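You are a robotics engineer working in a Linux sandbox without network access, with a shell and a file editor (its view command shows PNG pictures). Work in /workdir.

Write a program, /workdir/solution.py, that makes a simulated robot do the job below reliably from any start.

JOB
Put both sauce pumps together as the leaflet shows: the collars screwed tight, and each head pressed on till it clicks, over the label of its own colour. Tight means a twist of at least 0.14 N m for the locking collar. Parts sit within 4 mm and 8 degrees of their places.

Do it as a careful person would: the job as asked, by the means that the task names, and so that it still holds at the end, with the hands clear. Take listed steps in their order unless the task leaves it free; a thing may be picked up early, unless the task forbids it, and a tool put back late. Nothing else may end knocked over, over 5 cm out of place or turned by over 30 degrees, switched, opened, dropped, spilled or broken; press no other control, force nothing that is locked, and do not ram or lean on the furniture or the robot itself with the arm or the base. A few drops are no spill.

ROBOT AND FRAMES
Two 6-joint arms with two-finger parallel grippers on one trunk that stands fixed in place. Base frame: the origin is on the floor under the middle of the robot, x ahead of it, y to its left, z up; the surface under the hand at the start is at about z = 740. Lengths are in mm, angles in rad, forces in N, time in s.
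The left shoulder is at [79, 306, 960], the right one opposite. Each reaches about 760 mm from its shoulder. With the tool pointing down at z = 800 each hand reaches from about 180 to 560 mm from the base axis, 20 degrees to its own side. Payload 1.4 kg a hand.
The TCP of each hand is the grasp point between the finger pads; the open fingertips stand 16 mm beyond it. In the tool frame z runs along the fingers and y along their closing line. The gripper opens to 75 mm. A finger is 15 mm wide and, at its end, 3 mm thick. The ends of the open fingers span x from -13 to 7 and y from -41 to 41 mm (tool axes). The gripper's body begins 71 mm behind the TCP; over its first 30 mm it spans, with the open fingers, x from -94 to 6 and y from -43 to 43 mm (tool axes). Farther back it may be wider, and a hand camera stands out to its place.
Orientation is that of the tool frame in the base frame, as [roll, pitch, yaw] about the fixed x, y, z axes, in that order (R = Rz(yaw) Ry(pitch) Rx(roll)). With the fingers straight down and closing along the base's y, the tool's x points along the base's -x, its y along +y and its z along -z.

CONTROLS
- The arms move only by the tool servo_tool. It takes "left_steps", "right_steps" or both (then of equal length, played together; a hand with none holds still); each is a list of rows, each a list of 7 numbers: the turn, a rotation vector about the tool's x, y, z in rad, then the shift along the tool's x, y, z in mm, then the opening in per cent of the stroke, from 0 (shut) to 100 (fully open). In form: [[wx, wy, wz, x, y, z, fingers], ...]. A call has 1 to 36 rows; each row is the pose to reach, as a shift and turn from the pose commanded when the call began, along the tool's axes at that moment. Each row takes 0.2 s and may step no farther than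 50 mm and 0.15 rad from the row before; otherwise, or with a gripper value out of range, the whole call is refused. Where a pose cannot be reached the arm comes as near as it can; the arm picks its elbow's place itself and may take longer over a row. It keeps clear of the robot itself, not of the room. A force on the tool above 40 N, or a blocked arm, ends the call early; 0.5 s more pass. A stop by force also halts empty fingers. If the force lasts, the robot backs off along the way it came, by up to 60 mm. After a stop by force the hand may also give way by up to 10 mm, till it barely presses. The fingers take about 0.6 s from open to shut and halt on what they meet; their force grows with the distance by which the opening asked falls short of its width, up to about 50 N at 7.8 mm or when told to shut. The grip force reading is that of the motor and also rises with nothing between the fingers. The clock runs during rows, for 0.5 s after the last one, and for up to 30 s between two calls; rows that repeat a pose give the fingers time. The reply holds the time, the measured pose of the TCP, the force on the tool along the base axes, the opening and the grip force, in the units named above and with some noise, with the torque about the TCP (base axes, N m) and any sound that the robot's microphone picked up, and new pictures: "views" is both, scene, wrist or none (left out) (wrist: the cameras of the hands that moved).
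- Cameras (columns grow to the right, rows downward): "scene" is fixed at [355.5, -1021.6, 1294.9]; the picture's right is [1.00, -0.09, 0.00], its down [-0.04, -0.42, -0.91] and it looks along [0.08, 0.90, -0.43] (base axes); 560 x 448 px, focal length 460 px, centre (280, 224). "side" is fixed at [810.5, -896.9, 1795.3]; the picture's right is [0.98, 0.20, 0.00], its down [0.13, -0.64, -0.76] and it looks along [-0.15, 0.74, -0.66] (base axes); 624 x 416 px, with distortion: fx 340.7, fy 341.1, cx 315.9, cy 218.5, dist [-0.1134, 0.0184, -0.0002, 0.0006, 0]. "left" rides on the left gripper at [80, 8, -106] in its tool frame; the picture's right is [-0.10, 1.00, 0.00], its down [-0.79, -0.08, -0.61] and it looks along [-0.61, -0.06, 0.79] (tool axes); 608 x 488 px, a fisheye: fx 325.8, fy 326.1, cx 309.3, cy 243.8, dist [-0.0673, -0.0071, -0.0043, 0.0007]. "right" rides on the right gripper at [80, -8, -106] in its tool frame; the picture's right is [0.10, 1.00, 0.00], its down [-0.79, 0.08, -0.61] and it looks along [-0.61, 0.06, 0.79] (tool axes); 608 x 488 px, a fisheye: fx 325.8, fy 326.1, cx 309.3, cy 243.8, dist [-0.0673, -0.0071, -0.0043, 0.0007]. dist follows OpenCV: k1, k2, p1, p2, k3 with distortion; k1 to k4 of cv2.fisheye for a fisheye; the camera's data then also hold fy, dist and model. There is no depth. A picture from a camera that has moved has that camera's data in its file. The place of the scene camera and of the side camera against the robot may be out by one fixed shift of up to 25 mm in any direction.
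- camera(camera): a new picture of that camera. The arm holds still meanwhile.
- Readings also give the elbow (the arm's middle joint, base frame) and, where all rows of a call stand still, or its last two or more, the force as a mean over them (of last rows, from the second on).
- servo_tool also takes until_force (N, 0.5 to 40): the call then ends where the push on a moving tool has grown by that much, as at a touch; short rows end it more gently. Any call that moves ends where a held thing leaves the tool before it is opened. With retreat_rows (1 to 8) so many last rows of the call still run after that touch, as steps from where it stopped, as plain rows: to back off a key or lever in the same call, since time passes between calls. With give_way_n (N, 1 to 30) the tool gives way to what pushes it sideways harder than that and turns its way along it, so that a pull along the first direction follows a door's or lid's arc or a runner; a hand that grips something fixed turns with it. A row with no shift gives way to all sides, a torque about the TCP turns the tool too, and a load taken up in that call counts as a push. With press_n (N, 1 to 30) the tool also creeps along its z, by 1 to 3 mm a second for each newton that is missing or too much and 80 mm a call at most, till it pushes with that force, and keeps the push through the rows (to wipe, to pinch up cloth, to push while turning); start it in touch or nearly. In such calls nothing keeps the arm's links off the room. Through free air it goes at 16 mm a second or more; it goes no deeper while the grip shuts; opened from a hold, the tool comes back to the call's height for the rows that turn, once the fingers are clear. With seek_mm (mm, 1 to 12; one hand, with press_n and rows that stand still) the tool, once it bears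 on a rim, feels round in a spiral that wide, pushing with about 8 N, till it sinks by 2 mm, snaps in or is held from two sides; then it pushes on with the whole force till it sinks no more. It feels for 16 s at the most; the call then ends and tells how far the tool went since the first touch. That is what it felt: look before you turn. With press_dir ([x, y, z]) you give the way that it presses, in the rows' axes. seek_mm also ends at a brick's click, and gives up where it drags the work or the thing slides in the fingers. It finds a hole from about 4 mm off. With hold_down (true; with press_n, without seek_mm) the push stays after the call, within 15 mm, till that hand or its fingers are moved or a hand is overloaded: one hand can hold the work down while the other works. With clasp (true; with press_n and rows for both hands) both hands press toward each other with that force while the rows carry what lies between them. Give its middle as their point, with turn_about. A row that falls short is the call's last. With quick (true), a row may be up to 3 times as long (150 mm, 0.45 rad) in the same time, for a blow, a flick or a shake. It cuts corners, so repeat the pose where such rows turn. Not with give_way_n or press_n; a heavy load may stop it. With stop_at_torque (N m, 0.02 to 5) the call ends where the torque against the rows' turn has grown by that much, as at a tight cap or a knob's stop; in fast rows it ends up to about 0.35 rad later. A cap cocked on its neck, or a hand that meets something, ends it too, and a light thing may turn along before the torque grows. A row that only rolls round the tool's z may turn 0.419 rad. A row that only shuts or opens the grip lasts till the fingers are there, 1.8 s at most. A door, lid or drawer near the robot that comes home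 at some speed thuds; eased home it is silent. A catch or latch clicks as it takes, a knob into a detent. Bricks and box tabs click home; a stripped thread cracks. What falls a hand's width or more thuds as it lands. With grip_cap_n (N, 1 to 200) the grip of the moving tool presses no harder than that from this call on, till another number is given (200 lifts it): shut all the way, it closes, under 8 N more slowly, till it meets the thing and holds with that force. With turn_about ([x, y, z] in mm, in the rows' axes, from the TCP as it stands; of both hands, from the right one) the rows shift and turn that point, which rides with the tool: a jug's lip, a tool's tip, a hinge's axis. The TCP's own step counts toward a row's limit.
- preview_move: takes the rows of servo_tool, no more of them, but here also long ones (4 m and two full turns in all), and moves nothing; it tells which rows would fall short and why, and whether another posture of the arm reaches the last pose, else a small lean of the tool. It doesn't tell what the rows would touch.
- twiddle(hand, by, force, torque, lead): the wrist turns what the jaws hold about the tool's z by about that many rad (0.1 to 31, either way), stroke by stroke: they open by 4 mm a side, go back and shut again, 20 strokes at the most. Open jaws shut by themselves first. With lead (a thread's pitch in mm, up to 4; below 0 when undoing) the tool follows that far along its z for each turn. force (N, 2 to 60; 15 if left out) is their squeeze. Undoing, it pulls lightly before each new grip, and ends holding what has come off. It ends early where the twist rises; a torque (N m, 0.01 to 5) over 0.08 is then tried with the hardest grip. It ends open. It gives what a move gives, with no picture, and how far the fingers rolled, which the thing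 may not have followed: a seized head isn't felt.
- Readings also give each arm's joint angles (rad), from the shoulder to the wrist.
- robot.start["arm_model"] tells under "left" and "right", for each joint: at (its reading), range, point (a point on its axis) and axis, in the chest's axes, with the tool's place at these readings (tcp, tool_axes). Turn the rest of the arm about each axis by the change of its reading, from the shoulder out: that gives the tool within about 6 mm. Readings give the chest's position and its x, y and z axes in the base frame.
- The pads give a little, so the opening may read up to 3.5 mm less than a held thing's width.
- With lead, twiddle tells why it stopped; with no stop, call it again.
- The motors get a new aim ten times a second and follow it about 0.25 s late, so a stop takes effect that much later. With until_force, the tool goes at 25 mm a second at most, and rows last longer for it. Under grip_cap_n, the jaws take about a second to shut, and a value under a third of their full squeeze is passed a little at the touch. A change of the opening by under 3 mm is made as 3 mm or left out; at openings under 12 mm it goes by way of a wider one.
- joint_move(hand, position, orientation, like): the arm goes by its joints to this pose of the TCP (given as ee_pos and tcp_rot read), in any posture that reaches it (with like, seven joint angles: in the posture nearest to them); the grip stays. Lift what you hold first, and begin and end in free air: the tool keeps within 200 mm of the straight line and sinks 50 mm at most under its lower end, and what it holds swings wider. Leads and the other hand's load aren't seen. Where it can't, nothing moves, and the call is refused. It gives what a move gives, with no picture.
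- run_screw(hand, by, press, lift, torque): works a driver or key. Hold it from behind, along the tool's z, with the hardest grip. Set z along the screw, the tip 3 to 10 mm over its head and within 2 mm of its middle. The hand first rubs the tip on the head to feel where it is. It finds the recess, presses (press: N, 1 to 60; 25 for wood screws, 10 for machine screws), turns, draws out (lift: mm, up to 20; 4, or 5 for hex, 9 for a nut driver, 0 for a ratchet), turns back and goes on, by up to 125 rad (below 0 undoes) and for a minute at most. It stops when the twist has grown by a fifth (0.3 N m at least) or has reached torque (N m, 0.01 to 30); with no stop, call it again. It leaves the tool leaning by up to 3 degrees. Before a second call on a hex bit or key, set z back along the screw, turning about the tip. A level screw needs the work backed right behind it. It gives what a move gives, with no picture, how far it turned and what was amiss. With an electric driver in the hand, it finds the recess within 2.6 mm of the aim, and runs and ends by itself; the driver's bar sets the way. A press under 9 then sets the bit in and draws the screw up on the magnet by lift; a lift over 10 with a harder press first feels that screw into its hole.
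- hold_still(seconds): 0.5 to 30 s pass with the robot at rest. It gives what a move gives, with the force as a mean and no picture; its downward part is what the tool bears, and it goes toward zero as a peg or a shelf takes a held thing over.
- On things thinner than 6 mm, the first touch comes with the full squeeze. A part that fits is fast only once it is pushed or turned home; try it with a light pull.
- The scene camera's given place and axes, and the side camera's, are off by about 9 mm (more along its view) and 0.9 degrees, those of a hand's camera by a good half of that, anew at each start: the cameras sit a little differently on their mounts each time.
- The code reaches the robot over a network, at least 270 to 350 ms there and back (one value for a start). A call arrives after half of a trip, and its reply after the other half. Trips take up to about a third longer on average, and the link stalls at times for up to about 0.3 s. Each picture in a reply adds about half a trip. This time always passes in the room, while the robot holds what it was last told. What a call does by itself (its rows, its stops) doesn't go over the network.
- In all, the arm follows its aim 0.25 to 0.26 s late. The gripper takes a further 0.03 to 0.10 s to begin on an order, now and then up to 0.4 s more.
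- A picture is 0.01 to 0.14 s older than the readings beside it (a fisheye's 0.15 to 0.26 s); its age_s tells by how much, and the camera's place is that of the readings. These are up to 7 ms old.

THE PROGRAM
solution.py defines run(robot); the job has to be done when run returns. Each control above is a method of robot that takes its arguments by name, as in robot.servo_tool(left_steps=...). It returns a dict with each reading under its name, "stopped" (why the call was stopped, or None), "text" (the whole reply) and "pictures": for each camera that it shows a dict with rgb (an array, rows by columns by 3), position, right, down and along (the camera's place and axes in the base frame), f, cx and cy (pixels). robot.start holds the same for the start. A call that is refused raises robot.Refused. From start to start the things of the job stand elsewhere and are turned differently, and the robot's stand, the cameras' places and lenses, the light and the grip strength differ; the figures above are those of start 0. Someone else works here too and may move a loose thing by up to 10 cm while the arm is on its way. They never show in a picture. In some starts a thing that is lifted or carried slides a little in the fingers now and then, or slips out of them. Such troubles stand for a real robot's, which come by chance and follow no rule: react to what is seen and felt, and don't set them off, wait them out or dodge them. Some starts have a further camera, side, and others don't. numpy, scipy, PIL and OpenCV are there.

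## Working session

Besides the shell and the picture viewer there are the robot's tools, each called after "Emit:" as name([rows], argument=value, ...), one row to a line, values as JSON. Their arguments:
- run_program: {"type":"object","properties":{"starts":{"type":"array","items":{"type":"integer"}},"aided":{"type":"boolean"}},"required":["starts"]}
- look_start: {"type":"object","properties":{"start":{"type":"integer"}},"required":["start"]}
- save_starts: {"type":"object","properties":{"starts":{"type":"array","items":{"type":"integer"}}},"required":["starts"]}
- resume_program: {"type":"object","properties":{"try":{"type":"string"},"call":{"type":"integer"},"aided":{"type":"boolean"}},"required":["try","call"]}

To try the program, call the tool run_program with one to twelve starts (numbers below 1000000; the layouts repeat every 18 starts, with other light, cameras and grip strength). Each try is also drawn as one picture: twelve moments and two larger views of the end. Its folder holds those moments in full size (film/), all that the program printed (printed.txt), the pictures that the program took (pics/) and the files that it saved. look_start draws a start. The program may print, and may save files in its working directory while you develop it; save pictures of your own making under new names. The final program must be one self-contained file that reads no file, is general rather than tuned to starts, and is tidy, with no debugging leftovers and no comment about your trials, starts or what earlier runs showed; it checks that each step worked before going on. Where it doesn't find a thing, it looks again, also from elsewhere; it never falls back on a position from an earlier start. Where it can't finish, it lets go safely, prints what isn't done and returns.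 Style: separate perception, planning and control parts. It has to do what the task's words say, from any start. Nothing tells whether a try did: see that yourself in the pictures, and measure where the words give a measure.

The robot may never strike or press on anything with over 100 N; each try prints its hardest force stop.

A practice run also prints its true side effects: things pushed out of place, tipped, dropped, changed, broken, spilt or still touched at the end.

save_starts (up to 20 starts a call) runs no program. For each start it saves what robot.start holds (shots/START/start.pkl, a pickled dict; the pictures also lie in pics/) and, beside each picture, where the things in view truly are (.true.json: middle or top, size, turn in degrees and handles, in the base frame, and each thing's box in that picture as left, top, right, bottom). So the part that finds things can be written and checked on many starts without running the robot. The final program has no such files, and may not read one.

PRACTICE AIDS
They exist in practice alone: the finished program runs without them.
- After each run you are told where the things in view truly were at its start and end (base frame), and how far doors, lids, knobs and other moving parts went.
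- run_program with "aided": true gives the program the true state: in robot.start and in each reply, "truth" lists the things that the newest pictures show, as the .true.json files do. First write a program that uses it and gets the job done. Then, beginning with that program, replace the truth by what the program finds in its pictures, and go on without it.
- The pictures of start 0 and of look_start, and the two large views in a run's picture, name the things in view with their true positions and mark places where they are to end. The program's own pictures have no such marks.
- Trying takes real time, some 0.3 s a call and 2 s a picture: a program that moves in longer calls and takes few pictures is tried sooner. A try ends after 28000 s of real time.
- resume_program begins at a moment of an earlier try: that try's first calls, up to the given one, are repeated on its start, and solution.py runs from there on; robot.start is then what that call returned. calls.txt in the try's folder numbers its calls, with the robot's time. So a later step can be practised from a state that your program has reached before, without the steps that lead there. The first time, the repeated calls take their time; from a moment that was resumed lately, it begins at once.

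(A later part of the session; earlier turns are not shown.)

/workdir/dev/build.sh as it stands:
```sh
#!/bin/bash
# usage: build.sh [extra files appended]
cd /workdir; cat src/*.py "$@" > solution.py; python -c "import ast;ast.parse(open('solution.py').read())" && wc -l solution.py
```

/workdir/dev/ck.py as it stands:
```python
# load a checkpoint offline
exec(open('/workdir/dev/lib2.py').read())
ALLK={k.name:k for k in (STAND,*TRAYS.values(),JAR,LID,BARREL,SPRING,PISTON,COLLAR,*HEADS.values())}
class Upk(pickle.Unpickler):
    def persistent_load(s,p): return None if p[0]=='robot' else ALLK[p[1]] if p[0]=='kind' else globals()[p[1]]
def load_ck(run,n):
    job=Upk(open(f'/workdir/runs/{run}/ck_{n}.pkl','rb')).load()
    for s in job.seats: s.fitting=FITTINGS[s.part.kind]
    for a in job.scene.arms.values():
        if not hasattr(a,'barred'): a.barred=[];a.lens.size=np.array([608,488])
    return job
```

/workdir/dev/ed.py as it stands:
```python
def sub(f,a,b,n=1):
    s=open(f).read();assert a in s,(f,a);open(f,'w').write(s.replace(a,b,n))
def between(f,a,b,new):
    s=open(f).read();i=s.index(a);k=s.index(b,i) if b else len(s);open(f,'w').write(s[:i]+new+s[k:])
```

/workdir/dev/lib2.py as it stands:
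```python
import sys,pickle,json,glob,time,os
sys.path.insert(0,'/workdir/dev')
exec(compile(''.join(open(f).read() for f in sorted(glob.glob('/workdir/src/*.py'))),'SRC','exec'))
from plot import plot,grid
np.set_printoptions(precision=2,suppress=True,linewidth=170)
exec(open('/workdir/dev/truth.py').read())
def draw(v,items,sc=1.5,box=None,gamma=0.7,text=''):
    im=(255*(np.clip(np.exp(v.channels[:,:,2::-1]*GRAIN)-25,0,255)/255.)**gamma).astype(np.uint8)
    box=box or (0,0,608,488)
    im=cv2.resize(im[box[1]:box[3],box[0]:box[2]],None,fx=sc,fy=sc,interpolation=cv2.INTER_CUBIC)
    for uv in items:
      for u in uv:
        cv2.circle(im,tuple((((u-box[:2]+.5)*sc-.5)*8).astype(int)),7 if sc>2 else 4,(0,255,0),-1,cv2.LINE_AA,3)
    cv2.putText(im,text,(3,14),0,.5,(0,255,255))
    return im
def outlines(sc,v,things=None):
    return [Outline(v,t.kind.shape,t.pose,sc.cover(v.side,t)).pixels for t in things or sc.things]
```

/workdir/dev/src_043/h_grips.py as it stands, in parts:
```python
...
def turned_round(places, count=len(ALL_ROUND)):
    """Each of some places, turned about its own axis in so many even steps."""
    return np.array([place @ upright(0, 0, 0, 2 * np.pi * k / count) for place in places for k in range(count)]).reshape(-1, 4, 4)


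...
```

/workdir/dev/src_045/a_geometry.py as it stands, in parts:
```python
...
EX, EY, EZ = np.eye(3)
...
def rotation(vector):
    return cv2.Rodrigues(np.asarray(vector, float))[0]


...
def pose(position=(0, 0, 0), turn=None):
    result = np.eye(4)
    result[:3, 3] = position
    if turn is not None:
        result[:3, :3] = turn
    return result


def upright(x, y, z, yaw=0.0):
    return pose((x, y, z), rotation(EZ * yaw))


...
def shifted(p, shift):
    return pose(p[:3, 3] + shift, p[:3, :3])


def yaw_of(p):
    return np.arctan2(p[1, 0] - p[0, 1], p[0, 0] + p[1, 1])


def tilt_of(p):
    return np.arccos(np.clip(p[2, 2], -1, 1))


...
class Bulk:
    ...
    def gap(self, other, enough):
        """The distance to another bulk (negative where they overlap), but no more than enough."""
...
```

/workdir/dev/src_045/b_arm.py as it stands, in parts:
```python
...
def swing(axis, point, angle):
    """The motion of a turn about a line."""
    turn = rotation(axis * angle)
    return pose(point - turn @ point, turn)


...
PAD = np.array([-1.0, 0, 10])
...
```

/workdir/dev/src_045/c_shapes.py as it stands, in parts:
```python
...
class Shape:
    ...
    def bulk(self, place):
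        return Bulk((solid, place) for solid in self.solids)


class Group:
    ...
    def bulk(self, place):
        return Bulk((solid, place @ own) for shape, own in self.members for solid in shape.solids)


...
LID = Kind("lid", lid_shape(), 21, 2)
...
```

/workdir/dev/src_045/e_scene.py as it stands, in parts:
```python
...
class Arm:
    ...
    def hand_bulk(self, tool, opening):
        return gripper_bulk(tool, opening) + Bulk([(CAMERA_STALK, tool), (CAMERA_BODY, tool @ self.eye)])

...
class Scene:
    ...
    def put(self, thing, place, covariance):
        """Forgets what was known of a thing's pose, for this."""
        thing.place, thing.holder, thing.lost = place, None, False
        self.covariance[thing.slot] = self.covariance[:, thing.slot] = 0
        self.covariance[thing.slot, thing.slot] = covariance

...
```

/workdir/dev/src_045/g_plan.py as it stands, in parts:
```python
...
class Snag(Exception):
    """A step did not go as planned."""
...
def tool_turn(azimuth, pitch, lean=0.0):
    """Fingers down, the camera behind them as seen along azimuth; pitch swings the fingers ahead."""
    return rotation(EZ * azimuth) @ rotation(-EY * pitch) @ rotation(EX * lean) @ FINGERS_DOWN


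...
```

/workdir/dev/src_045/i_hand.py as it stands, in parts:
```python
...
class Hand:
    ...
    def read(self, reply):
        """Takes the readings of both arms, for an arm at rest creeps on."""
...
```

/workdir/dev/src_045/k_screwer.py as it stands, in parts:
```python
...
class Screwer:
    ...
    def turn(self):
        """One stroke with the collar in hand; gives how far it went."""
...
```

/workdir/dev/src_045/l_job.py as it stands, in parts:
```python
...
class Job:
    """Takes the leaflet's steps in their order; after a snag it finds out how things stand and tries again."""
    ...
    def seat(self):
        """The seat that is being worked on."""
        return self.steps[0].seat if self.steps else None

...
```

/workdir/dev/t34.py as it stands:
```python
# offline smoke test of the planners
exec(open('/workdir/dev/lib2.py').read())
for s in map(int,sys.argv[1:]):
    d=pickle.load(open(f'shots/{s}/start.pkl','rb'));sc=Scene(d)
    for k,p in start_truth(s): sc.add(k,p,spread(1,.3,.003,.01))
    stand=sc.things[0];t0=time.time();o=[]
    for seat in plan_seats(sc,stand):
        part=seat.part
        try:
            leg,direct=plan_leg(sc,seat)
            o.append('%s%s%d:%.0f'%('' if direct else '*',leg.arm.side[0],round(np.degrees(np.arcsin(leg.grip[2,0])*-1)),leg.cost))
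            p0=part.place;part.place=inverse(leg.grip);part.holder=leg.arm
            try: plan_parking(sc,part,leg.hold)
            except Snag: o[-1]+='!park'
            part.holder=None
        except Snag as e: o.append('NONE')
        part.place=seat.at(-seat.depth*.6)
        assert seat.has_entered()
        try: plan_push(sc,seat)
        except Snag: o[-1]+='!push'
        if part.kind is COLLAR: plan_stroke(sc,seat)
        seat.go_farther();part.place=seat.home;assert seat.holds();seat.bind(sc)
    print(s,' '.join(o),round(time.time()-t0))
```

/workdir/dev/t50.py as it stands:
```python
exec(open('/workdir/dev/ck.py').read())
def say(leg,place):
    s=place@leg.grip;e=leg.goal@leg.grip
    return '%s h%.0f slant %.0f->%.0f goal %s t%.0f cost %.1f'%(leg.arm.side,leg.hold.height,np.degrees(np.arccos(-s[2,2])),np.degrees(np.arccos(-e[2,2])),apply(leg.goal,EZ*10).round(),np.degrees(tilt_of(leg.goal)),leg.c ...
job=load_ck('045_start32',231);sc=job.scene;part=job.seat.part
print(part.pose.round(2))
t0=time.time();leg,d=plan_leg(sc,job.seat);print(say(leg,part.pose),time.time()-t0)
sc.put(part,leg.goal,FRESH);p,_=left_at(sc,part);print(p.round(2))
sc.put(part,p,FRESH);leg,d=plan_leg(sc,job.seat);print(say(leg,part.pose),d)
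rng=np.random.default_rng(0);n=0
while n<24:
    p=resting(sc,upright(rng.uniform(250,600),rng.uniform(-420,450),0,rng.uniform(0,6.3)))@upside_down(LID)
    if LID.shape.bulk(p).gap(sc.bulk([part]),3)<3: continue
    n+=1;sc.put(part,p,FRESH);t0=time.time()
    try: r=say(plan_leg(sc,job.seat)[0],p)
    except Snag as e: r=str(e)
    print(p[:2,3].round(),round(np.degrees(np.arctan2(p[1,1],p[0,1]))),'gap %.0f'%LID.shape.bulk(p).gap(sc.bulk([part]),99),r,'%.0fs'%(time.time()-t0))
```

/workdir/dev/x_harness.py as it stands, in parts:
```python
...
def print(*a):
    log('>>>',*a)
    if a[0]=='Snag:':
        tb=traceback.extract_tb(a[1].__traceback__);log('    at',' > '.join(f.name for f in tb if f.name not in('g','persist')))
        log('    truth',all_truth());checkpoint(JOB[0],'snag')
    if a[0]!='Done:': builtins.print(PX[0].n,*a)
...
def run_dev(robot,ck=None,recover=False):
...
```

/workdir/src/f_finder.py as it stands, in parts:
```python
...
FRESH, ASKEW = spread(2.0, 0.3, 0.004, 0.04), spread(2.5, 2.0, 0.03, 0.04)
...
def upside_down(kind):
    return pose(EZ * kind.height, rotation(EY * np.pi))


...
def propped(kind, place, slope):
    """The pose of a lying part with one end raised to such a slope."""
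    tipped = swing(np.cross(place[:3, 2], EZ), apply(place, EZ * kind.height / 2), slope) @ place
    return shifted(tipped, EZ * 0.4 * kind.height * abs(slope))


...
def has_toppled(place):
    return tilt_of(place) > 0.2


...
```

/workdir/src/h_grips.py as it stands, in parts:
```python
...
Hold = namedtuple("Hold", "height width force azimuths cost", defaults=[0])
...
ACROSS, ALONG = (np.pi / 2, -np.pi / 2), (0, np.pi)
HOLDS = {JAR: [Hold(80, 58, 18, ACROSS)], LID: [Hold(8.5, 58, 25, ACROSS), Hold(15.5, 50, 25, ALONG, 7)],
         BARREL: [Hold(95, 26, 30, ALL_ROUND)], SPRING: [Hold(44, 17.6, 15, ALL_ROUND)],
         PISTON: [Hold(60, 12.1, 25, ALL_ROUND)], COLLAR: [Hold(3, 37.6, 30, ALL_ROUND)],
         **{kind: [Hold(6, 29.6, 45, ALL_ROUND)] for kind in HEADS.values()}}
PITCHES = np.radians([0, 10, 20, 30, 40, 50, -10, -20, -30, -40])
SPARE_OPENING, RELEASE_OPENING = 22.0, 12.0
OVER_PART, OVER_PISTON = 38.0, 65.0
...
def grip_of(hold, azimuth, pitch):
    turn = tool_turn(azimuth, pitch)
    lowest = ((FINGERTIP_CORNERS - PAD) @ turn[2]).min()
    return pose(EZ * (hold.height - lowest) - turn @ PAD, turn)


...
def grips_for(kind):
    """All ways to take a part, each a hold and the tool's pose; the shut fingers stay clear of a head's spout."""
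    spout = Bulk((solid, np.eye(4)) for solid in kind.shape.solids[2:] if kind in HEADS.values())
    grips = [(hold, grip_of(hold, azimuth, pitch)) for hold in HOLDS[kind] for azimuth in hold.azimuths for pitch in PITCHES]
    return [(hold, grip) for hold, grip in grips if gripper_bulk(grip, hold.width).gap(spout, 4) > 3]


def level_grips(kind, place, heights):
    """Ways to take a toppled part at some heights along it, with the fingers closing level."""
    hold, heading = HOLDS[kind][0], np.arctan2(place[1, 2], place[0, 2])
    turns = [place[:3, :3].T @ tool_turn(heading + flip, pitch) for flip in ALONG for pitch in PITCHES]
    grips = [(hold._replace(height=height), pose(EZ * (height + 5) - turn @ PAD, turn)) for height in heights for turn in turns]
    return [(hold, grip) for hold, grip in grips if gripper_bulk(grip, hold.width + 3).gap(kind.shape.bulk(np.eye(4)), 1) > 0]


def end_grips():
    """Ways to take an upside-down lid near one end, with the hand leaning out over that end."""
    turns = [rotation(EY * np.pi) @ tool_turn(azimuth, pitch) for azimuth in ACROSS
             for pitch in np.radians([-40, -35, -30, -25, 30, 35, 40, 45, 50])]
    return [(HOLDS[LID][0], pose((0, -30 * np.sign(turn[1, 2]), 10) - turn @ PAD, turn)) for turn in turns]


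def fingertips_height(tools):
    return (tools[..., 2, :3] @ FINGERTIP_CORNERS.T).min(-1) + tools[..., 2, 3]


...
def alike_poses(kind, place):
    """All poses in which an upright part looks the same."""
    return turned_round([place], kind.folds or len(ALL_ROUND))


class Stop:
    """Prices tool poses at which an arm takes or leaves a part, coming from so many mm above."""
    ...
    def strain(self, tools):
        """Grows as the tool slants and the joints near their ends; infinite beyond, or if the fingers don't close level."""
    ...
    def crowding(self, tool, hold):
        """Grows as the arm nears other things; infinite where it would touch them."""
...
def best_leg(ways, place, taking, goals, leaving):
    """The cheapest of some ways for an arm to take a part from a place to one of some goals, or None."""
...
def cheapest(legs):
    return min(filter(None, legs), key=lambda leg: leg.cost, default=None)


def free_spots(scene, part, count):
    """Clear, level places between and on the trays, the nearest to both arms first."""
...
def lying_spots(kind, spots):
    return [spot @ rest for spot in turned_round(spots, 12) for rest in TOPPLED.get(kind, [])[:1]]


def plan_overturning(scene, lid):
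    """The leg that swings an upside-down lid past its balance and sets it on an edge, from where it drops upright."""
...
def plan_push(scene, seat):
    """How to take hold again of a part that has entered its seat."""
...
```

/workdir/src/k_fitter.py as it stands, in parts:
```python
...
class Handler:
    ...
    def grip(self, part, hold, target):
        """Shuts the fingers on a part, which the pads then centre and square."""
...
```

```bash
cd /workdir; export OMP_NUM_THREADS=1 OPENBLAS_NUM_THREADS=1; python - <<'E'
exec(open('dev/ed.py').read())
f='src/h_grips.py'
between(f,'def end_grips():','def fingertips_height(','''def flipped_grips(pitches, offset=0.0):
    """Ways to take an upside-down lid so far from its middle, toward the end over which the hand leans."""
    turns = [rotation(EY * np.pi) @ tool_turn(azimuth, pitch) for azimuth in ACROSS for pitch in pitches]
    return [(HOLDS[LID][0], pose((0, -offset * np.sign(turn[1, 2]), 10) - turn @ PAD, turn)) for turn in turns]


''')
between(f,'def plan_overturning(','def plan_push(','''def next_leg(last_leg, first_leg, place, halts):
    """The last leg from a place or, if it is cheaper, the first of two by way of a halt; and whether it is the last."""
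    best = direct = last_leg(place)
    least = direct.cost if direct else np.inf
    for halt in halts if least > 7 else []:
        second = last_leg(halt)
        later = second.cost + 2 if second else np.inf
        first = later + 1 < least and first_leg(halt)
        if first and first.cost + later < least:
            best, least = first, first.cost + later
    return best, best is direct


class Mover:
    """Plans legs that take a part from the floor to the floor, with either arm."""

    def __init__(self, scene, part, spare):
        self.part, self.kind, self.spots = part, part.kind, free_spots(scene, part, 8)
        self.stops = [Stop(scene, arm, part, OVER_PART, spare) for arm in scene.arms.values()]

    def leg(self, ways, place, goals):
        return cheapest(best_leg(ways, place, stop, np.reshape(goals, (-1, 4, 4)), stop) for stop in self.stops)

    def shift(self, spot):
        return self.leg(grips_for(self.kind), self.part.pose, alike_poses(self.kind, spot))

    def stand_up(self, place):
        ways = grips_for(self.kind) if tilt_of(place) < 0.7 else level_grips(self.kind, place, [HOLDS[self.kind][0].height])
        return self.leg(ways, place, turned_round(self.spots))

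    def shift_lying(self, spot):
        ways = level_grips(self.kind, self.part.pose, self.kind.height * np.array([0.45, 0.3, 0.55]))
        legs = {slope: self.leg(ways, self.part.pose, turned_round([propped(self.kind, spot, slope)])) for slope in (0, -0.3, 0.3)}
        return cheapest(leg and leg._replace(cost=leg.cost + 20 * abs(slope)) for slope, leg in legs.items())

    def overturn(self, place):
        """Swings an upside-down lid past its balance and sets it on an edge, from where it drops upright."""
        tips = [pose(-6 * EZ) @ swing(EX, np.array([0, -43 * end, 6]), 1.25 * end) for end in (1, -1)]
        ways = flipped_grips(np.radians([-40, -35, 35, 40, 45, 50]), 30)
        return self.leg(ways, place, turned_round(self.spots)[:, None] @ tips)

    def shift_flipped(self, spot):
        return self.leg(flipped_grips(PITCHES), self.part.pose, [spot])


def plan_righting(scene, part):
    """The leg that stands a toppled part on a free spot or, first, lays it so that a hand can stand it up."""
    mover = Mover(scene, part, RELEASE_OPENING)
    flipped = part.kind is LID and part.pose[2, 2] < 0
    last_leg, first_leg = (mover.overturn, mover.shift_flipped) if flipped else (mover.stand_up, mover.shift_lying)
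    leg, _ = next_leg(last_leg, first_leg, part.pose, lying_spots(part.kind, mover.spots))
    if leg is None:
        raise Snag(f"no grip stands the {part.kind.name} up")
    return leg


def plan_leg(scene, seat):
    """The next leg on a part's way to its seat, and whether it ends there; if not, it ends at a spot to change grip."""
    part, kind = seat.part, seat.part.kind
    if has_toppled(part.pose):
        return plan_righting(scene, part), False
    mover = Mover(scene, part, SPARE_OPENING)
    seating = [Stop(scene, stop.arm, part, seat.depth + seat.fitting.clear, RELEASE_OPENING, seat.stack) for stop in mover.stops]

    def to_seat(place):
        return cheapest(best_leg(grips_for(kind), place, take, alike_poses(kind, seat.home), leave)
                        for take, leave in zip(mover.stops, seating))

    turns = np.arange(0, 2 * np.pi / kind.folds, np.pi / 6) if kind.folds else [0]
    halts = [spot @ upright(0, 0, 0, yaw) for spot in mover.spots[:6] for yaw in turns]
    leg, direct = next_leg(to_seat, mover.shift, part.pose, halts)
    if leg is None:
        raise Snag(f"no grip takes the {kind.name} to its place")
    return leg, direct


''')
E
timeout 570 python dev/t50.py
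```

```text
[[   0.09   -1.     -0.02  470.55]
 [  -1.     -0.09   -0.01 -387.69]
 [   0.01    0.02   -1.    764.86]
 [   0.      0.      0.      1.  ]]Traceback (most recent call last):
  File "/workdir/dev/t50.py", line 7, in <module>
    t0=time.time();leg,d=plan_leg(sc,job.seat);print(say(leg,part.pose),time.time()-t0)
                         ~~~~~~~~^^^^^^^^^^^^^
  File "SRC", line 1923, in plan_leg
  File "SRC", line 1915, in plan_righting
Snag: no grip stands the lid up
```

```bash
cd /workdir; export OMP_NUM_THREADS=1 OPENBLAS_NUM_THREADS=1; nproc; for k in "0 1 2 3 4 5" "6 7 8 9 10 11" "12 13 14 15 16 17"; do timeout 550 python dev/t34.py $k & done; wait
```

```text
1
6 l10:1 r0:1 l0:1 r0:1 l10:1 r10:1 l10:1 r10:1 l10:1 r10:1 l10:1 r10:1 r-10:2 l0:3 10
7 r30:2 l10:1 r30:5 l0:1 r30:3 l10:1 l10:1 l10:1 l20:1 l10:1 l10:1 l10:1 l10:1 l0:1 8
8 l10:1 r10:1 l0:1 r0:2 l20:1 r20:1 l10:1 r20:1 l20:1 r20:1 l10:1 r20:1 r-30:3 l10:1 10
9 r40:3 l40:3 r30:3 l10:1 r30:2 l30:2 r30:2 l20:1 r30:2 l10:1 l20:1 l10:1 r-30:5 *l0:1 8
10 *r20:1 l30:2 r30:9 l10:1 r30:3 l30:2 r30:2 l20:1 r30:3 l20:1 r30:2 l20:1 *r20:1 l-20:2 12
11 l10:1 r20:1 l10:1 r10:3 l20:1 r20:2 l10:1 r20:1 l20:1 r20:1 l10:1 r20:1 r-40:7 l10:1 5
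12 r20:1 l20:1 r10:1 l0:0 r20:2 l10:1 r20:1 l10:1 r20:2 l10:1 l10:1 l10:1 l0:2 l-10:1 9
13 r10:1 l10:1 r10:4 l0:1 r20:1 l20:1 r10:1 l10:1 r20:1 l10:1 r10:1 l10:1 *r-10:1 l-10:1 13
14 r10:1 l10:1 r0:8 l0:1 r10:1 l10:1 r10:1 l10:1 r10:1 l10:1 r10:1 l10:1 r10:2 l0:1 11
15 l10:1 r0:1 l10:1 r0:1 l20:1 r10:1 l10:1 r10:1 l20:1 r10:1 l10:1 r10:1 r-20:2 l10:1 8
16 l30:2 r10:1 l10:1 r40:3 l30:2 r20:1 l20:1 r20:1 l20:1 r20:1 l10:1 r20:1 l40:3 l10:1 6
17 r10:1 l10:1 r20:1 l10:1 r20:1 l20:1 r10:1 l10:1 r10:1 l10:1 r10:1 l10:1 r-10:1 *l0:1 9
0 l10:1 r10:1 l0:1 r10:1 l10:1 r20:1 l10:1 r10:1 l10:1 r20:1 l10:1 r10:1 *r-10:1 l-20:2 14
1 l20:2 r30:2 l0:1 r30:2 l20:1 r40:3 l10:1 r40:3 l10:1 r40:3 l10:1 r40:3 r30:3 l-20:2 7
2 *r10:1 l20:1 r30:10 l10:1 r40:3 l20:2 r30:3 l20:1 r40:3 l20:1 l30:2 l20:1 l30:2 l-20:2 11
3 l50:4 l50:5 l10:1 l40:3 l30:2 r50:4 l20:1 l30:2 l20:1 l30:2 l10:1 l20:1 l20:3 l10:1 8
4 r10:1 l10:1 r10:1 l0:1 r20:1 l10:1 r20:1 l10:1 r20:1 l10:1 r20:1 l10:1 *r-10:3 l0:1 12
5 l10:1 r40:3 l0:1 *r10:2 l20:1 r40:4 l10:1 l30:2 l10:1 l40:3 l10:1 l20:1 r40:3 l20:1 8
```

```bash
cd /workdir; export OMP_NUM_THREADS=1 OPENBLAS_NUM_THREADS=1; cat > dev/t51.py <<'E'
exec(open('/workdir/dev/ck.py').read())
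job=load_ck('045_start32',231);sc=job.scene;lid=job.seat.part
print([(t.kind.name,t.lost,t.pose[:3,3].round(),round(np.degrees(yaw_of(t.pose)))) for t in sc.things if np.linalg.norm(t.middle-lid.middle)<200 or t.lost])
arm=sc.arms['right'];stop=Stop(sc,arm,lid,OVER_PART,RELEASE_OPENING)
for hold,g in flipped_grips(PITCHES):
    s=lid.pose@g;s[2,3]+=max(746.5-fingertips_height(s),0)
    st=stop.strain(s)
    if st<99:
        hb=arm.hand_bulk(s,70)
        print('slant %.0f'%np.degrees(np.arccos(-s[2,2])),'%.1f %.1f'%(st,stop.crowding(s,hold)),[(t.kind.name,round(hb.gap(t.bulk(),15),1)) for t in sc.things if t is not lid and hb.gap(t.bulk(),15)<15],hb.gap(sc.clutter,15))
E
timeout 550 python dev/t51.py; ls runs/045_start32/ runs/045_start32/pics | tail -22
```

```text
[('right tray', False, array([ 414., -293.,  740.]), -84), ('lid', False, array([ 471., -388.,  765.]), -23), ('barrel', False, array([ 464., -278.,  745.]), 13), ('collar', False, array([ 376., -216.,  744.]), 0), ('piston', False, array([ 418., -280.,  744.]), 1), ('spring', False, array([ 465., -203.,  743.]), -84)]
slant 1 0.3 inf [('right tray', np.float64(4.5))] 15
slant 9 0.3 inf [('right tray', np.float64(4.5))] 15
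slant 19 0.5 inf [('right tray', np.float64(4.5))] 15
slant 29 0.8 inf [('right tray', np.float64(4.5))] 15
slant 39 1.3 inf [('right tray', np.float64(4.5))] 15
slant 49 2.0 inf [('right tray', np.float64(2.2))] 15
slant 11 0.5 inf [('right tray', np.float64(4.5))] 15
237_right.json
237_right.png
240_right.json
240_right.png
243_right.json
243_right.png
245_right.json
245_right.png
248_right.json
248_right.png
252_right.json
252_right.png
260_right.json
260_right.png
263_right.json
263_right.png
266_right.json
266_right.png
268_right.json
268_right.png
271_right.json
271_right.png
```

```bash
cd /workdir; export OMP_NUM_THREADS=1 OPENBLAS_NUM_THREADS=1; python - <<'E'
exec(open('dev/ed.py').read())
f='src/h_grips.py'
between(f,'def flipped_grips(','def fingertips_height(','''def flipped_grips(holds, pitches, offset=0.0):
    """Ways to take an upside-down lid so far from its middle, toward the end over which the hand leans."""
    grips = [(hold, upside_down(LID) @ grip_of(hold, azimuth, pitch)) for hold in holds for azimuth in ACROSS for pitch in pitches]
    return [(hold, shifted(grip, -EY * offset * np.sign(grip[1, 2]))) for hold, grip in grips]


''')
sub(f,'PITCHES = np','FLIPPED_HOLDS = [Hold(3, 58, 25, ACROSS), Hold(15.5, 51, 25, ACROSS, 5)]\nPITCHES = np')
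sub(f,'flipped_grips(np.radians','flipped_grips(FLIPPED_HOLDS[:1], np.radians')
sub(f,'flipped_grips(PITCHES)','flipped_grips(FLIPPED_HOLDS, PITCHES)')
E
python - <<'E'
s=open('/workdir/dev/t50.py').read()
s=s.replace("""sc.put(part,leg.goal,FRESH);p,_""","""sc.put(part,leg.goal,FRESH);leg,d=plan_leg(sc,job.seat);print(say(leg,part.pose))
sc.put(part,leg.goal,FRESH);p,_""").replace("n<24","n<16")
open('/workdir/dev/t50.py','w').write(s)
E
timeout 570 python dev/t50.py
```

```text
[[   0.09   -1.     -0.02  470.55]
 [  -1.     -0.09   -0.01 -387.69]
 [   0.01    0.02   -1.    764.86]
 [   0.      0.      0.      1.  ]]
right h16 slant 19->20 goal [490. -13. 751.] t180 cost 6.9 8.879299402236938
left h3 slant 45->63 goal [432.  55. 782.] t72 cost 5.6
[[ -0.97  -0.26   0.   440.35]
 [  0.26  -0.97   0.    86.68]
 [  0.     0.     1.   740.  ]
 [  0.     0.     0.     1.  ]]
left h8 slant 10->10 goal [348. -16. 856.] t0 cost 1.2 True
[465. -86.] 90 gap 7 right h3 slant 20->20 goal [540. -13. 751.] t180 cost 2.2 10s
[593. 176.] -35 gap 6 left h3 slant 20->20 goal [515.  37. 751.] t180 cost 2.5 9s
[491. -82.] 139 gap 16 right h3 slant 10->10 goal [465.  37. 751.] t180 cost 2.3 8s
[503.  37.] -158 gap 53 left h16 slant 10->10 goal [490.  87. 751.] t180 cost 9.1 8s
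[582. -20.] 4 gap 94 right h3 slant 30->30 goal [540. -13. 751.] t180 cost 2.9 9s
[538.  -2.] 174 gap 60 left h3 slant 30->30 goal [515.  37. 751.] t180 cost 4.4 9s
[515.  26.] 65 gap 38 right h3 slant 40->68 goal [482.  19. 782.] t72 cost 7.8 9s
[533.  68.] -166 gap 83 left h3 slant 20->20 goal [515.  37. 751.] t180 cost 2.3 9s
[586. -99.] -71 gap 8 left h3 slant 45->63 goal [432.  55. 782.] t72 cost 6.4 0s
[538. -59.] 30 gap 37 right h3 slant 45->63 goal [482.  19. 782.] t72 cost 6.0 0s
[ 253. -102.] 118 gap 19 right h3 slant 45->63 goal [482.  19. 782.] t72 cost 6.0 0s
[558.  24.] -146 gap 81 right h3 slant 45->63 goal [482.  19. 782.] t72 cost 5.6 0s
[ 433. -343.] 84 gap 4 right h3 slant 10->10 goal [465.  37. 751.] t180 cost 1.5 9s
[592.  93.] -155 gap 95 left h3 slant 45->63 goal [432.  55. 782.] t72 cost 5.7 1s
[452. 104.] 77 gap 21 left h3 slant 10->10 goal [490.  87. 751.] t180 cost 1.7 10s
[ 504. -344.] -127 gap 3 right h3 slant 20->20 goal [465.  37. 751.] t180 cost 2.5 9s
```

```bash
cd /workdir; cat > dev/x_res.py <<'E'
def run(robot):
    work=Job.work
    def short(job):
        job.steps=job.steps[:1];work(job)
    Job.work=short
    run_dev(robot,'/workdir/runs/045_start32/ck_231.pkl',True)
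E
dev/build.sh dev/x_harness.py dev/x_res.py; grep -n "CHECKPOINT" runs/045_start32/log.txt | tail -8; tail -5 runs/045_start32/calls.txt | cut -c1-150; sed -n 229,233p runs/045_start32/calls.txt | cut -c1-150; ls -la runs/045_start32/ck_*
```

```text
2953 solution.py
131: 162 CHECKPOINT snag rss 252 t 546.5 wall 998 cpu 125
154: 186 CHECKPOINT snag rss 252 t 630.3 wall 1098 cpu 133
178: 213 CHECKPOINT snag rss 252 t 717.1 wall 1200 cpu 140
195: 231 CHECKPOINT snag rss 252 t 789.5 wall 1279 cpu 151
199: 231 CHECKPOINT snag rss 252 t 789.5 wall 1282 cpu 153
203: 231 CHECKPOINT snag rss 252 t 789.5 wall 1284 cpu 156
207: 231 CHECKPOINT snag rss 252 t 789.5 wall 1287 cpu 158
210: 231 CHECKPOINT end rss 252 t 789.5 wall 1287 cpu 158
227 766.1 s servo_tool
228 779.6 s servo_tool
229 781.5 s servo_tool
230 782.6 s servo_tool
231 789.5 s servo_tool
229 781.5 s servo_tool
230 782.6 s servo_tool
231 789.5 s servo_tool
-rw-r--r-- 1 agent agent  49707 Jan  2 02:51 runs/045_start32/ck_0.pkl
-rw-r--r-- 1 agent agent 412400 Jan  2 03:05 runs/045_start32/ck_125.pkl
-rw-r--r-- 1 agent agent 412504 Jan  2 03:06 runs/045_start32/ck_140.pkl
-rw-r--r-- 1 agent agent 412438 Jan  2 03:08 runs/045_start32/ck_162.pkl
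-rw-r--r-- 1 agent agent 412504 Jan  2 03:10 runs/045_start32/ck_186.pkl
-rw-r--r-- 1 agent agent 412444 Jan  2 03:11 runs/045_start32/ck_213.pkl
-rw-r--r-- 1 agent agent 412451 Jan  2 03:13 runs/045_start32/ck_231.pkl
-rw-r--r-- 1 agent agent 412394 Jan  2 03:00 runs/045_start32/ck_51.pkl
-rw-r--r-- 1 agent agent 412483 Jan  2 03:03 runs/045_start32/ck_88.pkl
```

Emit:
resume_program(try="045_start32", call=231, aided=true)

```text
start 32: the program ran to its end; ended at 1057 s after 89 calls; force stops 0; side effects: none; picture: runs/046_start32/film.png
truly, at the start (base frame, mm): sauce pump stand middle [333.0, 34.0, 765.0], turned 113.0 degrees; sauce jar middle [505.0, 430.0, 796.0], turned -88.0 degrees; jar lid middle [355.0, 424.0, 754.0], turned -88.0 degrees; pump barrel middle [523.0, 349.0, 799.0], turned -88.0 degrees; pump spring middle [487.0, 274.0, 774.0], turned -88.0 degrees; pump piston middle [429.0, 345.0, 788.0], turned -88.0 degrees; sauce jar middle [511.0, -351.0, 796.0], turned -84.0 degrees; jar lid middle [373.0, -379.0, 754.0], turned -64.0 degrees; pump barrel middle [469.0, -275.0, 799.0], turned -77.0 degrees; pump spring middle [470.0, -199.0, 774.0], turned -84.0 degrees; pump piston middle [423.0, -277.0, 788.0], turned -84.0 degrees; locking collar middle [396.0, 276.0, 752.0], turned 2.0 degrees; yellow pump head middle [306.0, -261.0, 758.0], turned 142.0 degrees; locking collar middle [381.0, -213.0, 752.0], turned 6.0 degrees; red pump head middle [317.0, 322.0, 758.0], turned -88.0 degrees; right sauce pump tray middle [420.0, -290.0, 749.0], turned -84.0 degrees
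truly, at the end (base frame, mm): sauce pump stand middle [333.0, 34.0, 765.0], turned 113.0 degrees; sauce jar middle [310.0, 82.0, 798.0], turned -67.0 degrees; jar lid middle [355.0, 424.0, 754.0], turned -88.0 degrees; pump barrel middle [523.0, 349.0, 799.0], turned -88.0 degrees; pump spring middle [487.0, 274.0, 774.0], turned -88.0 degrees; pump piston middle [429.0, 345.0, 788.0], turned -88.0 degrees; sauce jar middle [352.0, -15.0, 798.0], turned -67.0 degrees; jar lid middle [352.0, -15.0, 856.0], turned -67.0 degrees; pump barrel middle [469.0, -275.0, 799.0], turned -77.0 degrees; pump spring middle [471.0, -199.0, 774.0], turned -84.0 degrees; pump piston middle [423.0, -278.0, 788.0], turned -84.0 degrees; locking collar middle [396.0, 276.0, 752.0], turned 2.0 degrees; yellow pump head middle [306.0, -261.0, 758.0], turned 142.0 degrees; locking collar middle [382.0, -214.0, 752.0], turned 6.0 degrees; red pump head middle [317.0, 322.0, 758.0], turned -88.0 degrees; left sauce pump tray middle [423.0, 357.0, 749.0], turned -88.0 degrees
320 Both pumps are together.
```

```bash
cd /workdir; grep -vE "look|bearings" runs/046_start32/log.txt | cut -c1-210 | head -50
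```

```text
 231 CHECKPOINT fitting the yellow pump's lid rss 86 t None wall 689 cpu 1
 231 TAKE lid right at [ 471. -388.  765.] tilt 179 pitch -20 cost 6.9 h 16
 240  gripped 48.8 26.2 place [ 1.2  0.  14. ] F [-0.5  0.5  0.3] M [-0.02 -0.02  0.05]
 242 SET DOWN [490. -13. 761.] tilt 180
 247  lowered (0, 2) off [141.    2.  -91.5] rot [149.7 -99.4   0.1] F [0.2 1.4 6.4] M [-0.26 -0.03 -0.05]
 251    now 
 251 TAKE lid left at [492. -15. 761.] tilt 179 pitch -45 cost 5.8 h 3
 262  gripped 57.3 26.2 place [-27.7  -0.   26.2] F [-0.1  0.3 -0.4] M [-0.04  0.02  0.01]
 264 SET DOWN [434.  64. 779.] tilt 72
 267    SHIFTED lid
 270  lowered (0, 2) off [ 89.1  78.9 -73.3] rot [  56.9   64.9 -107.5] F [-3.2  0.9  3.9] M [ 0.04  0.14 -0.03]
 274    now sta [333  34 765] y113 t0 jar [310  82 798] y-67 t0 lid [355 424 754] y-88 t0 bar [523 349 799] y-88 t0 spr [487 274 774] y-88 t0 pis [429 345 788] y-88 t0 jar [352 -15 798] y-67 t0 lid [447  90 750
 274 TAKE lid left at [444.  89. 740.] tilt 0 pitch 0 cost 1.0 h 8
 283  gripped 57.3 21.4 place [-1.   0.  24.6] F [-1.  -0.6  0.7] M [ 0.01 -0.01 -0.03]
 290    SHIFTED lid
 291  measured off [-0.4 -1.  11.4] rot [ 0.8 -1.2 -0.4] q 0.69 sd [0.29 0.33 0.34] st 0.2 | lid [351 -16 873] y-67 t2 jar [352 -15 798] y-67 t0
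 292  aimed off [0.5 1.  4.9] rot [-0.3 -0.8 -0.1] at mouth [-0.46  1.91]
 294  measured off [0.4 0.4 5.1] rot [-0.2 -0.8 -0.2] q 0.69 sd [0.23 0.27 0.28] st 0.3 | lid [352 -14 867] y-67 t1 jar [352 -15 798] y-67 t0
 298  aimed off [ 1.3 -1.5  6.9] rot [-0.9 -0.8 -0.1] at mouth [ 0.03 -0.28]
 299  dipped off [-0.3  0.3 -0.3] rot [-0.2 -0.   0. ] at mouth [-0.22  0.2 ] F [-2.   0.7  5.1] M [0.16 0.06 0.02]
 301  measured off [-0.   0.1  0.1] rot [-0.3  0.   0.5] q 0.74 sd [0.31 0.37 0.34] st 0.2 | lid [352 -14 862] y-67 t0 jar [352 -15 798] y-67 t0
 303  aimed off [ 0.7 -0.5  5.6] rot [-0.4 -0.5 -0. ] at mouth [-0.33  0.49]
 305  measured off [ 0.6 -0.1  5.9] rot [-0.3 -0.6  0. ] q 0.67 sd [0.25 0.29 0.29] st 0.2 | lid [352 -14 867] y-67 t1 jar [352 -15 798] y-67 t0
 307  aimed off [ 0.9 -1.5  6.3] rot [-0.4 -0.6 -0.1] at mouth [-0.23 -0.47]
 308  dipped off [-0.7 -0.  -2.7] rot [ 0.3  0.4 -0.1] at mouth [-0.16 -0.53] F [-1.6  2.1  2.9] M [ 0.05  0.01 -0.01]
 310  measured off [-0.1 -0.7 -3.4] rot [ 0.7  0.7 -0.1] q 0.78 sd [0.31 0.37 0.35] st 0.2 | lid [351 -15 858] y-67 t0 jar [352 -15 799] y-67 t0
 311  lowered (0, 6) off [ 1.  -0.7 -4.9] rot [-0.3 -0.4 -0.2] F [ 2.9 -1.6  4.4] M [ 0.06  0.05 -0.03]
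 313  measured off [ 0.2 -1.  -5.1] rot [-0.4 -0.4 -0.5] q 0.79 sd [0.31 0.38 0.4 ] st 0.2 | lid [352 -15 856] y-67 t1 jar [352 -15 798] y-67 t0
 318  measured off [ 0.  -1.2 -4.7] rot [-0.8 -0.5 -0.5] q 0.84 sd [0.3  0.41 0.42] st 0.2 | lid [352 -15 856] y-67 t1 jar [352 -15 798] y-67 t0
 319 >>> Done: fitting the yellow pump's lid
 320 >>> Both pumps are together.
 320 CHECKPOINT end rss 185 t 1056.4 wall 981 cpu 30
```

View /workdir/runs/046_start32/film.png

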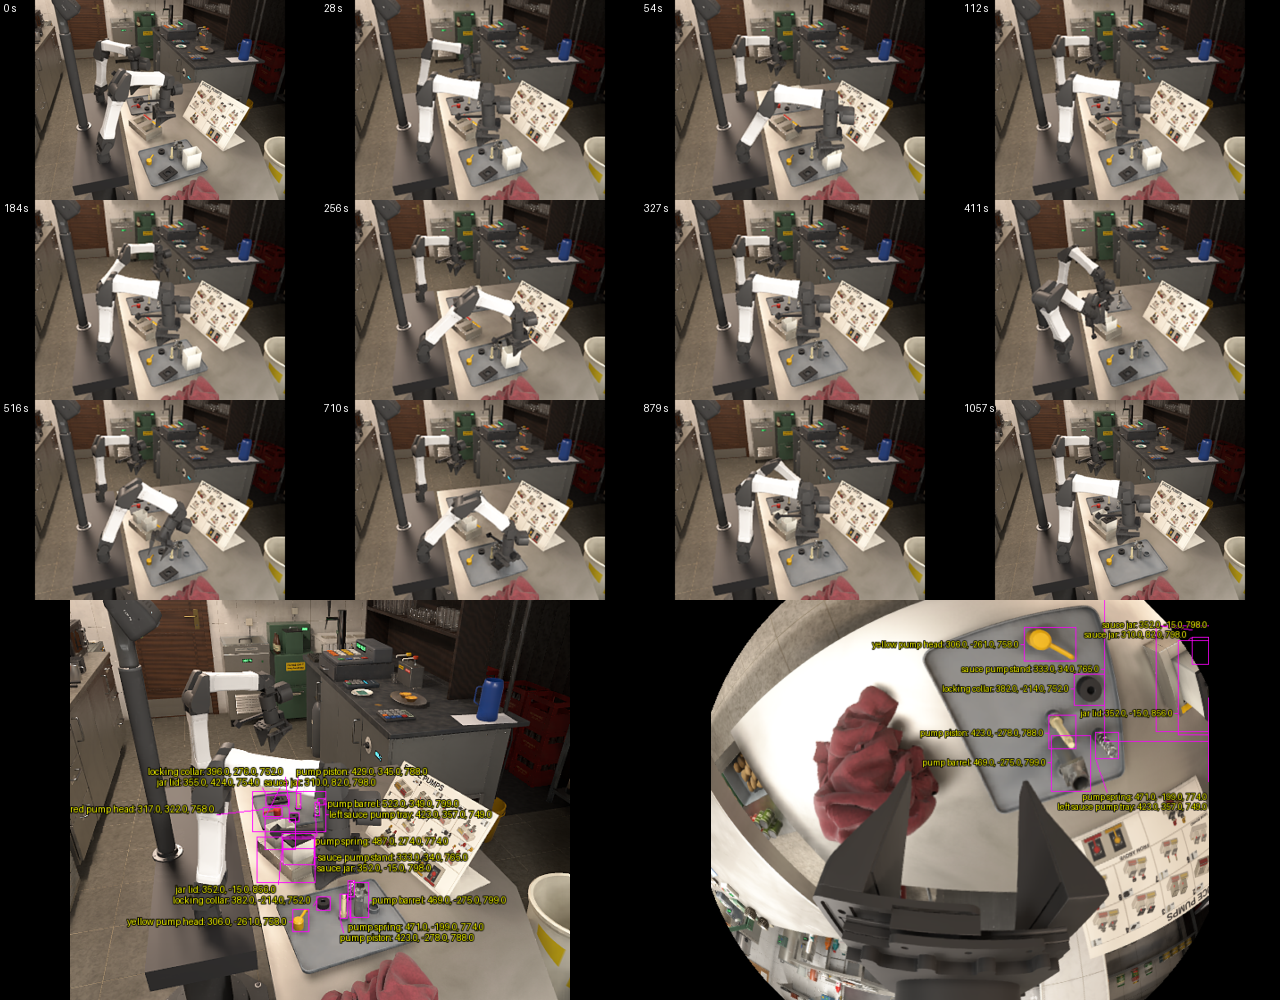

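```bash
cd /workdir; cat dev/vw.py; awk '/TAKE lid right.*h 16/{p=1} p{print} /Done/{if(p)exit}' runs/045_start34/log.txt | cut -c1-170
```

```text
# usage: vw.py run n1,n2,.. [half-size] [scale] [overlay 0/1] [cols]
exec(open('/workdir/dev/lib2.py').read())
ALLK={k.name:k for k in (STAND,*TRAYS.values(),JAR,LID,BARREL,SPRING,PISTON,COLLAR,*HEADS.values())}
def load_looks(run):
    d=glob.glob(f'/workdir/runs/{run}*')[0];L=pickle.load(open(d+'/looks.pkl','rb'))
    pics=sorted(glob.glob(d+'/pics/*.png'),key=lambda f:int(os.path.basename(f).split('_')[0]))
    if 'k' in L[0]:
        for l in L: l['file']=pics[l['k']]
    else:
        for l,p in zip(L,pics[-len(L):]): l['file']=p
    return {l['n']:l for l in L}
def view_of(l):
    f,c,dist=l['lens']
    v=View(dict(rgb=cv2.imread(l['file'])[:,:,::-1],f=f[0],fy=f[1],cx=c[0],cy=c[1],dist=dist,position=l['camera'][:3,3],right=l['camera'][:3,0],down=l['camera'][:3,1],along=l['camera'][:3,2]),l['side'],None)
    return v
def cover_of(l,but):
    return Bulk([pc for i,(n,p,fo,lost,h) in enumerate(l['things']) if i!=but and not lost for pc in ALLK[n].shape.bulk(p).pieces]+[pc for t,o in l['tools'].values() for pc in gripper_bulk(t,o).pieces])
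def show(l,half=90,sc=2.5,overlay=1):
    v=view_of(l);fo=[(n,p) for n,p,f,_,h in l['things'] if f]
    held=[(n,p) for n,p,f,_,h in l['things'] if h]
    items=[Outline(v,ALLK[n].shape,p,cover_of(l,i)).pixels for i,(n,p,f,lost,h) in enumerate(l['things']) if not lost] if overlay else []
    box=None
    if half and fo:
        n,p=(held or fo)[-1];u=v.project(apply(p,EZ*(8 if held else ALLK[n].height*float(os.environ.get("ZF",.6)))));u=np.clip(u,(half,half*.8),(608-half,488-half*.8)).astype(int)
        box=(u[0]-half,u[1]-int(half*.8),u[0]+half,u[1]+int(half*.8))
    return draw(v,items,sc,box,0.7,'%d %s'%(l['n'],l['side']))
if __name__=='__main__':
    a=sys.argv;L=load_looks(a[1]);half=int(a[3]) if len(a)>3 else 90;sc=float(a[4]) if len(a)>4 else 2.5
    ov=[int(c) for c in a[5]] if len(a)>5 else [1]
    cv2.imwrite('/workdir/v/a.jpg',grid([show(L[int(n)],half,sc,o) for n in a[2].split(',') for o in ov],int(a[6]) if len(a)>6 else 2),[1,88])
 162 TAKE lid right at [ 412. -323.  743.] tilt 0 pitch 10 cost 2.8 h 16
 165    bearings 0.72/591 [ 0.5  0.5  0.9 -3.9 -3.7  0. ] 
 165   look r *lid:0.75/138
 167    bearings 0.63/565 [ 0.1  0.7  0.6 -2.5 -0.4 -1. ] 
 167   look r *lid:0.68/176
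 169   look r *lid:0.74/201
 170  gripped 49.4 22.7 place [ 2.4 -0.  33.3] F [ 0.5 -0.5  5.3] M [0.18 0.22 0.  ]
 172   look r *lid:0.71/163
 174    bearings 0.63/301 [-1.8 -0.4  0.1  1.8 -5.4  3.5] 
 174   look r *jar:0.65/68
 176    bearings 0.75/664 [-0.3 -1.6  0.4  8.6 -2.  -0.4] 
 176   look l *jar:0.77/59 *lid:0.69/84
 177   look r *jar:0.67/67 *lid:0.66/163
 177  measured off [-0.3 -0.8  9.5] rot [-0.9  0.5 -0.2] q 0.67 sd [0.26 0.25 0.32] st 0.1 | lid [344  63 871] y-160 t1 jar [344  64 798] y20 t0
 179  aimed off [0.9 2.7 7.4] rot [ 0.7 -0.3 -0.1] at mouth [-0.13  1.31]
 180   look l *jar:0.80/56 *lid:0.70/84
 181   look r *jar:0.78/69 *lid:0.66/163
 181  measured off [0.9 2.6 8. ] rot [ 0.7 -0.3  0.1] q 0.67 sd [0.21 0.2  0.28] st 0.1 | lid [345  66 870] y-160 t1 jar [344  64 798] y20 t0
 182  aimed off [0.8 1.8 7.5] rot [ 1.  -0.6 -0.1] at mouth [-0.21  0.44]
 183  dipped off [-0.6  0.2 -1. ] rot [ 0.1  0.1 -0.1] at mouth [-0.44  0.41] F [-0.5 -2.1  3.2] M [0.07 0.12 0.  ]
 184   look l *jar:0.82/50 *lid:0.63/70
 185   look r *jar:0.53/38 *lid:0.66/163
 185  measured off [-0.8  0.5 -0.8] rot [0.1 0.6 0.1] q 0.65 sd [0.38 0.28 0.35] st 0.1 | lid [343  64 861] y-160 t1 jar [344  64 798] y20 t0
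 187  aimed off [0.9 1.8 7.5] rot [ 0.8 -0.5  0.2] at mouth [-0.11  0.41]
 188   look l *jar:0.81/54 *lid:0.73/84
 189   look r *jar:0.77/70 *lid:0.64/163
 189  measured off [1.  0.8 7. ] rot [ 0.7 -0.4  0.1] q 0.67 sd [0.22 0.21 0.29] st 0.1 | lid [345  65 869] y-160 t1 jar [344  64 798] y20 t0
 189  aimed off [1.  0.8 7. ] rot [ 0.7 -0.4  0.1] at mouth [ 0.03 -0.46]
 190  dipped off [-0.3 -0.8 -3.2] rot [-0.1  0.3 -0.1] at mouth [ 0.22 -0.16] F [-1.3 -1.7  2.4] M [-0.08  0.    0.01]
 191   look l *jar:0.82/49 *lid:0.65/69
 192   look r *jar:0.67/30 *lid:0.78/163
 192  measured off [-0.1 -0.4 -2.9] rot [-0.3  0.4 -0.2] q 0.74 sd [0.38 0.28 0.34] st 0.1 | lid [344  63 859] y-160 t0 jar [344  64 798] y20 t0
 193  lowered (0, 6) off [ 0.2 -0.5 -4.2] rot [ 0.2 -0.1 -0.1] F [1.2 2.6 4.3] M [-0.03  0.    0.  ]
 194   look l *jar:0.75/35 *lid:0.80/54
 195   look r *jar:0.95/21 *lid:0.68/163
 195  measured off [ 0.  -0.1 -4.4] rot [ 0.1  0.  -0.2] q 0.71 sd [0.44 0.33 0.4 ] st 0.1 | lid [344  64 857] y-160 t1 jar [344  64 798] y20 t0
 196  lowered (6, 12) off [-0.6 -0.5 -7.3] rot [-0.1  0.3 -0.1] F [-1.2 -1.3 14.3] M [-0.4  -0.07 -0.04]
 197   look l *jar:0.96/25 *lid:0.77/53
 198   look r *jar:0.97/20 *lid:0.80/134
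 198  measured off [-0.1 -0.1 -5.9] rot [ 0.1  0.2 -0.3] q 0.79 sd [0.46 0.33 0.43] st 0.1 | lid [344  64 856] y-160 t0 jar [344  64 798] y20 t0
 202   look l *jar:0.96/25 *lid:0.78/73
 203   look r *jar:0.97/17 *lid:0.77/148
 203  measured off [ 0.  -0.3 -5.7] rot [-0.2  0.2 -0.3] q 0.77 sd [0.47 0.34 0.44] st 0.1 | lid [344  64 855] y-160 t0 jar [344  64 798] y20 t0
 204 >>> Done: fitting the red pump's lid
```

```bash
cd /workdir; export OMP_NUM_THREADS=1; python dev/vw.py 045_start34 180,181,202,203 70 4 0 2
```

```text
(no output)
```

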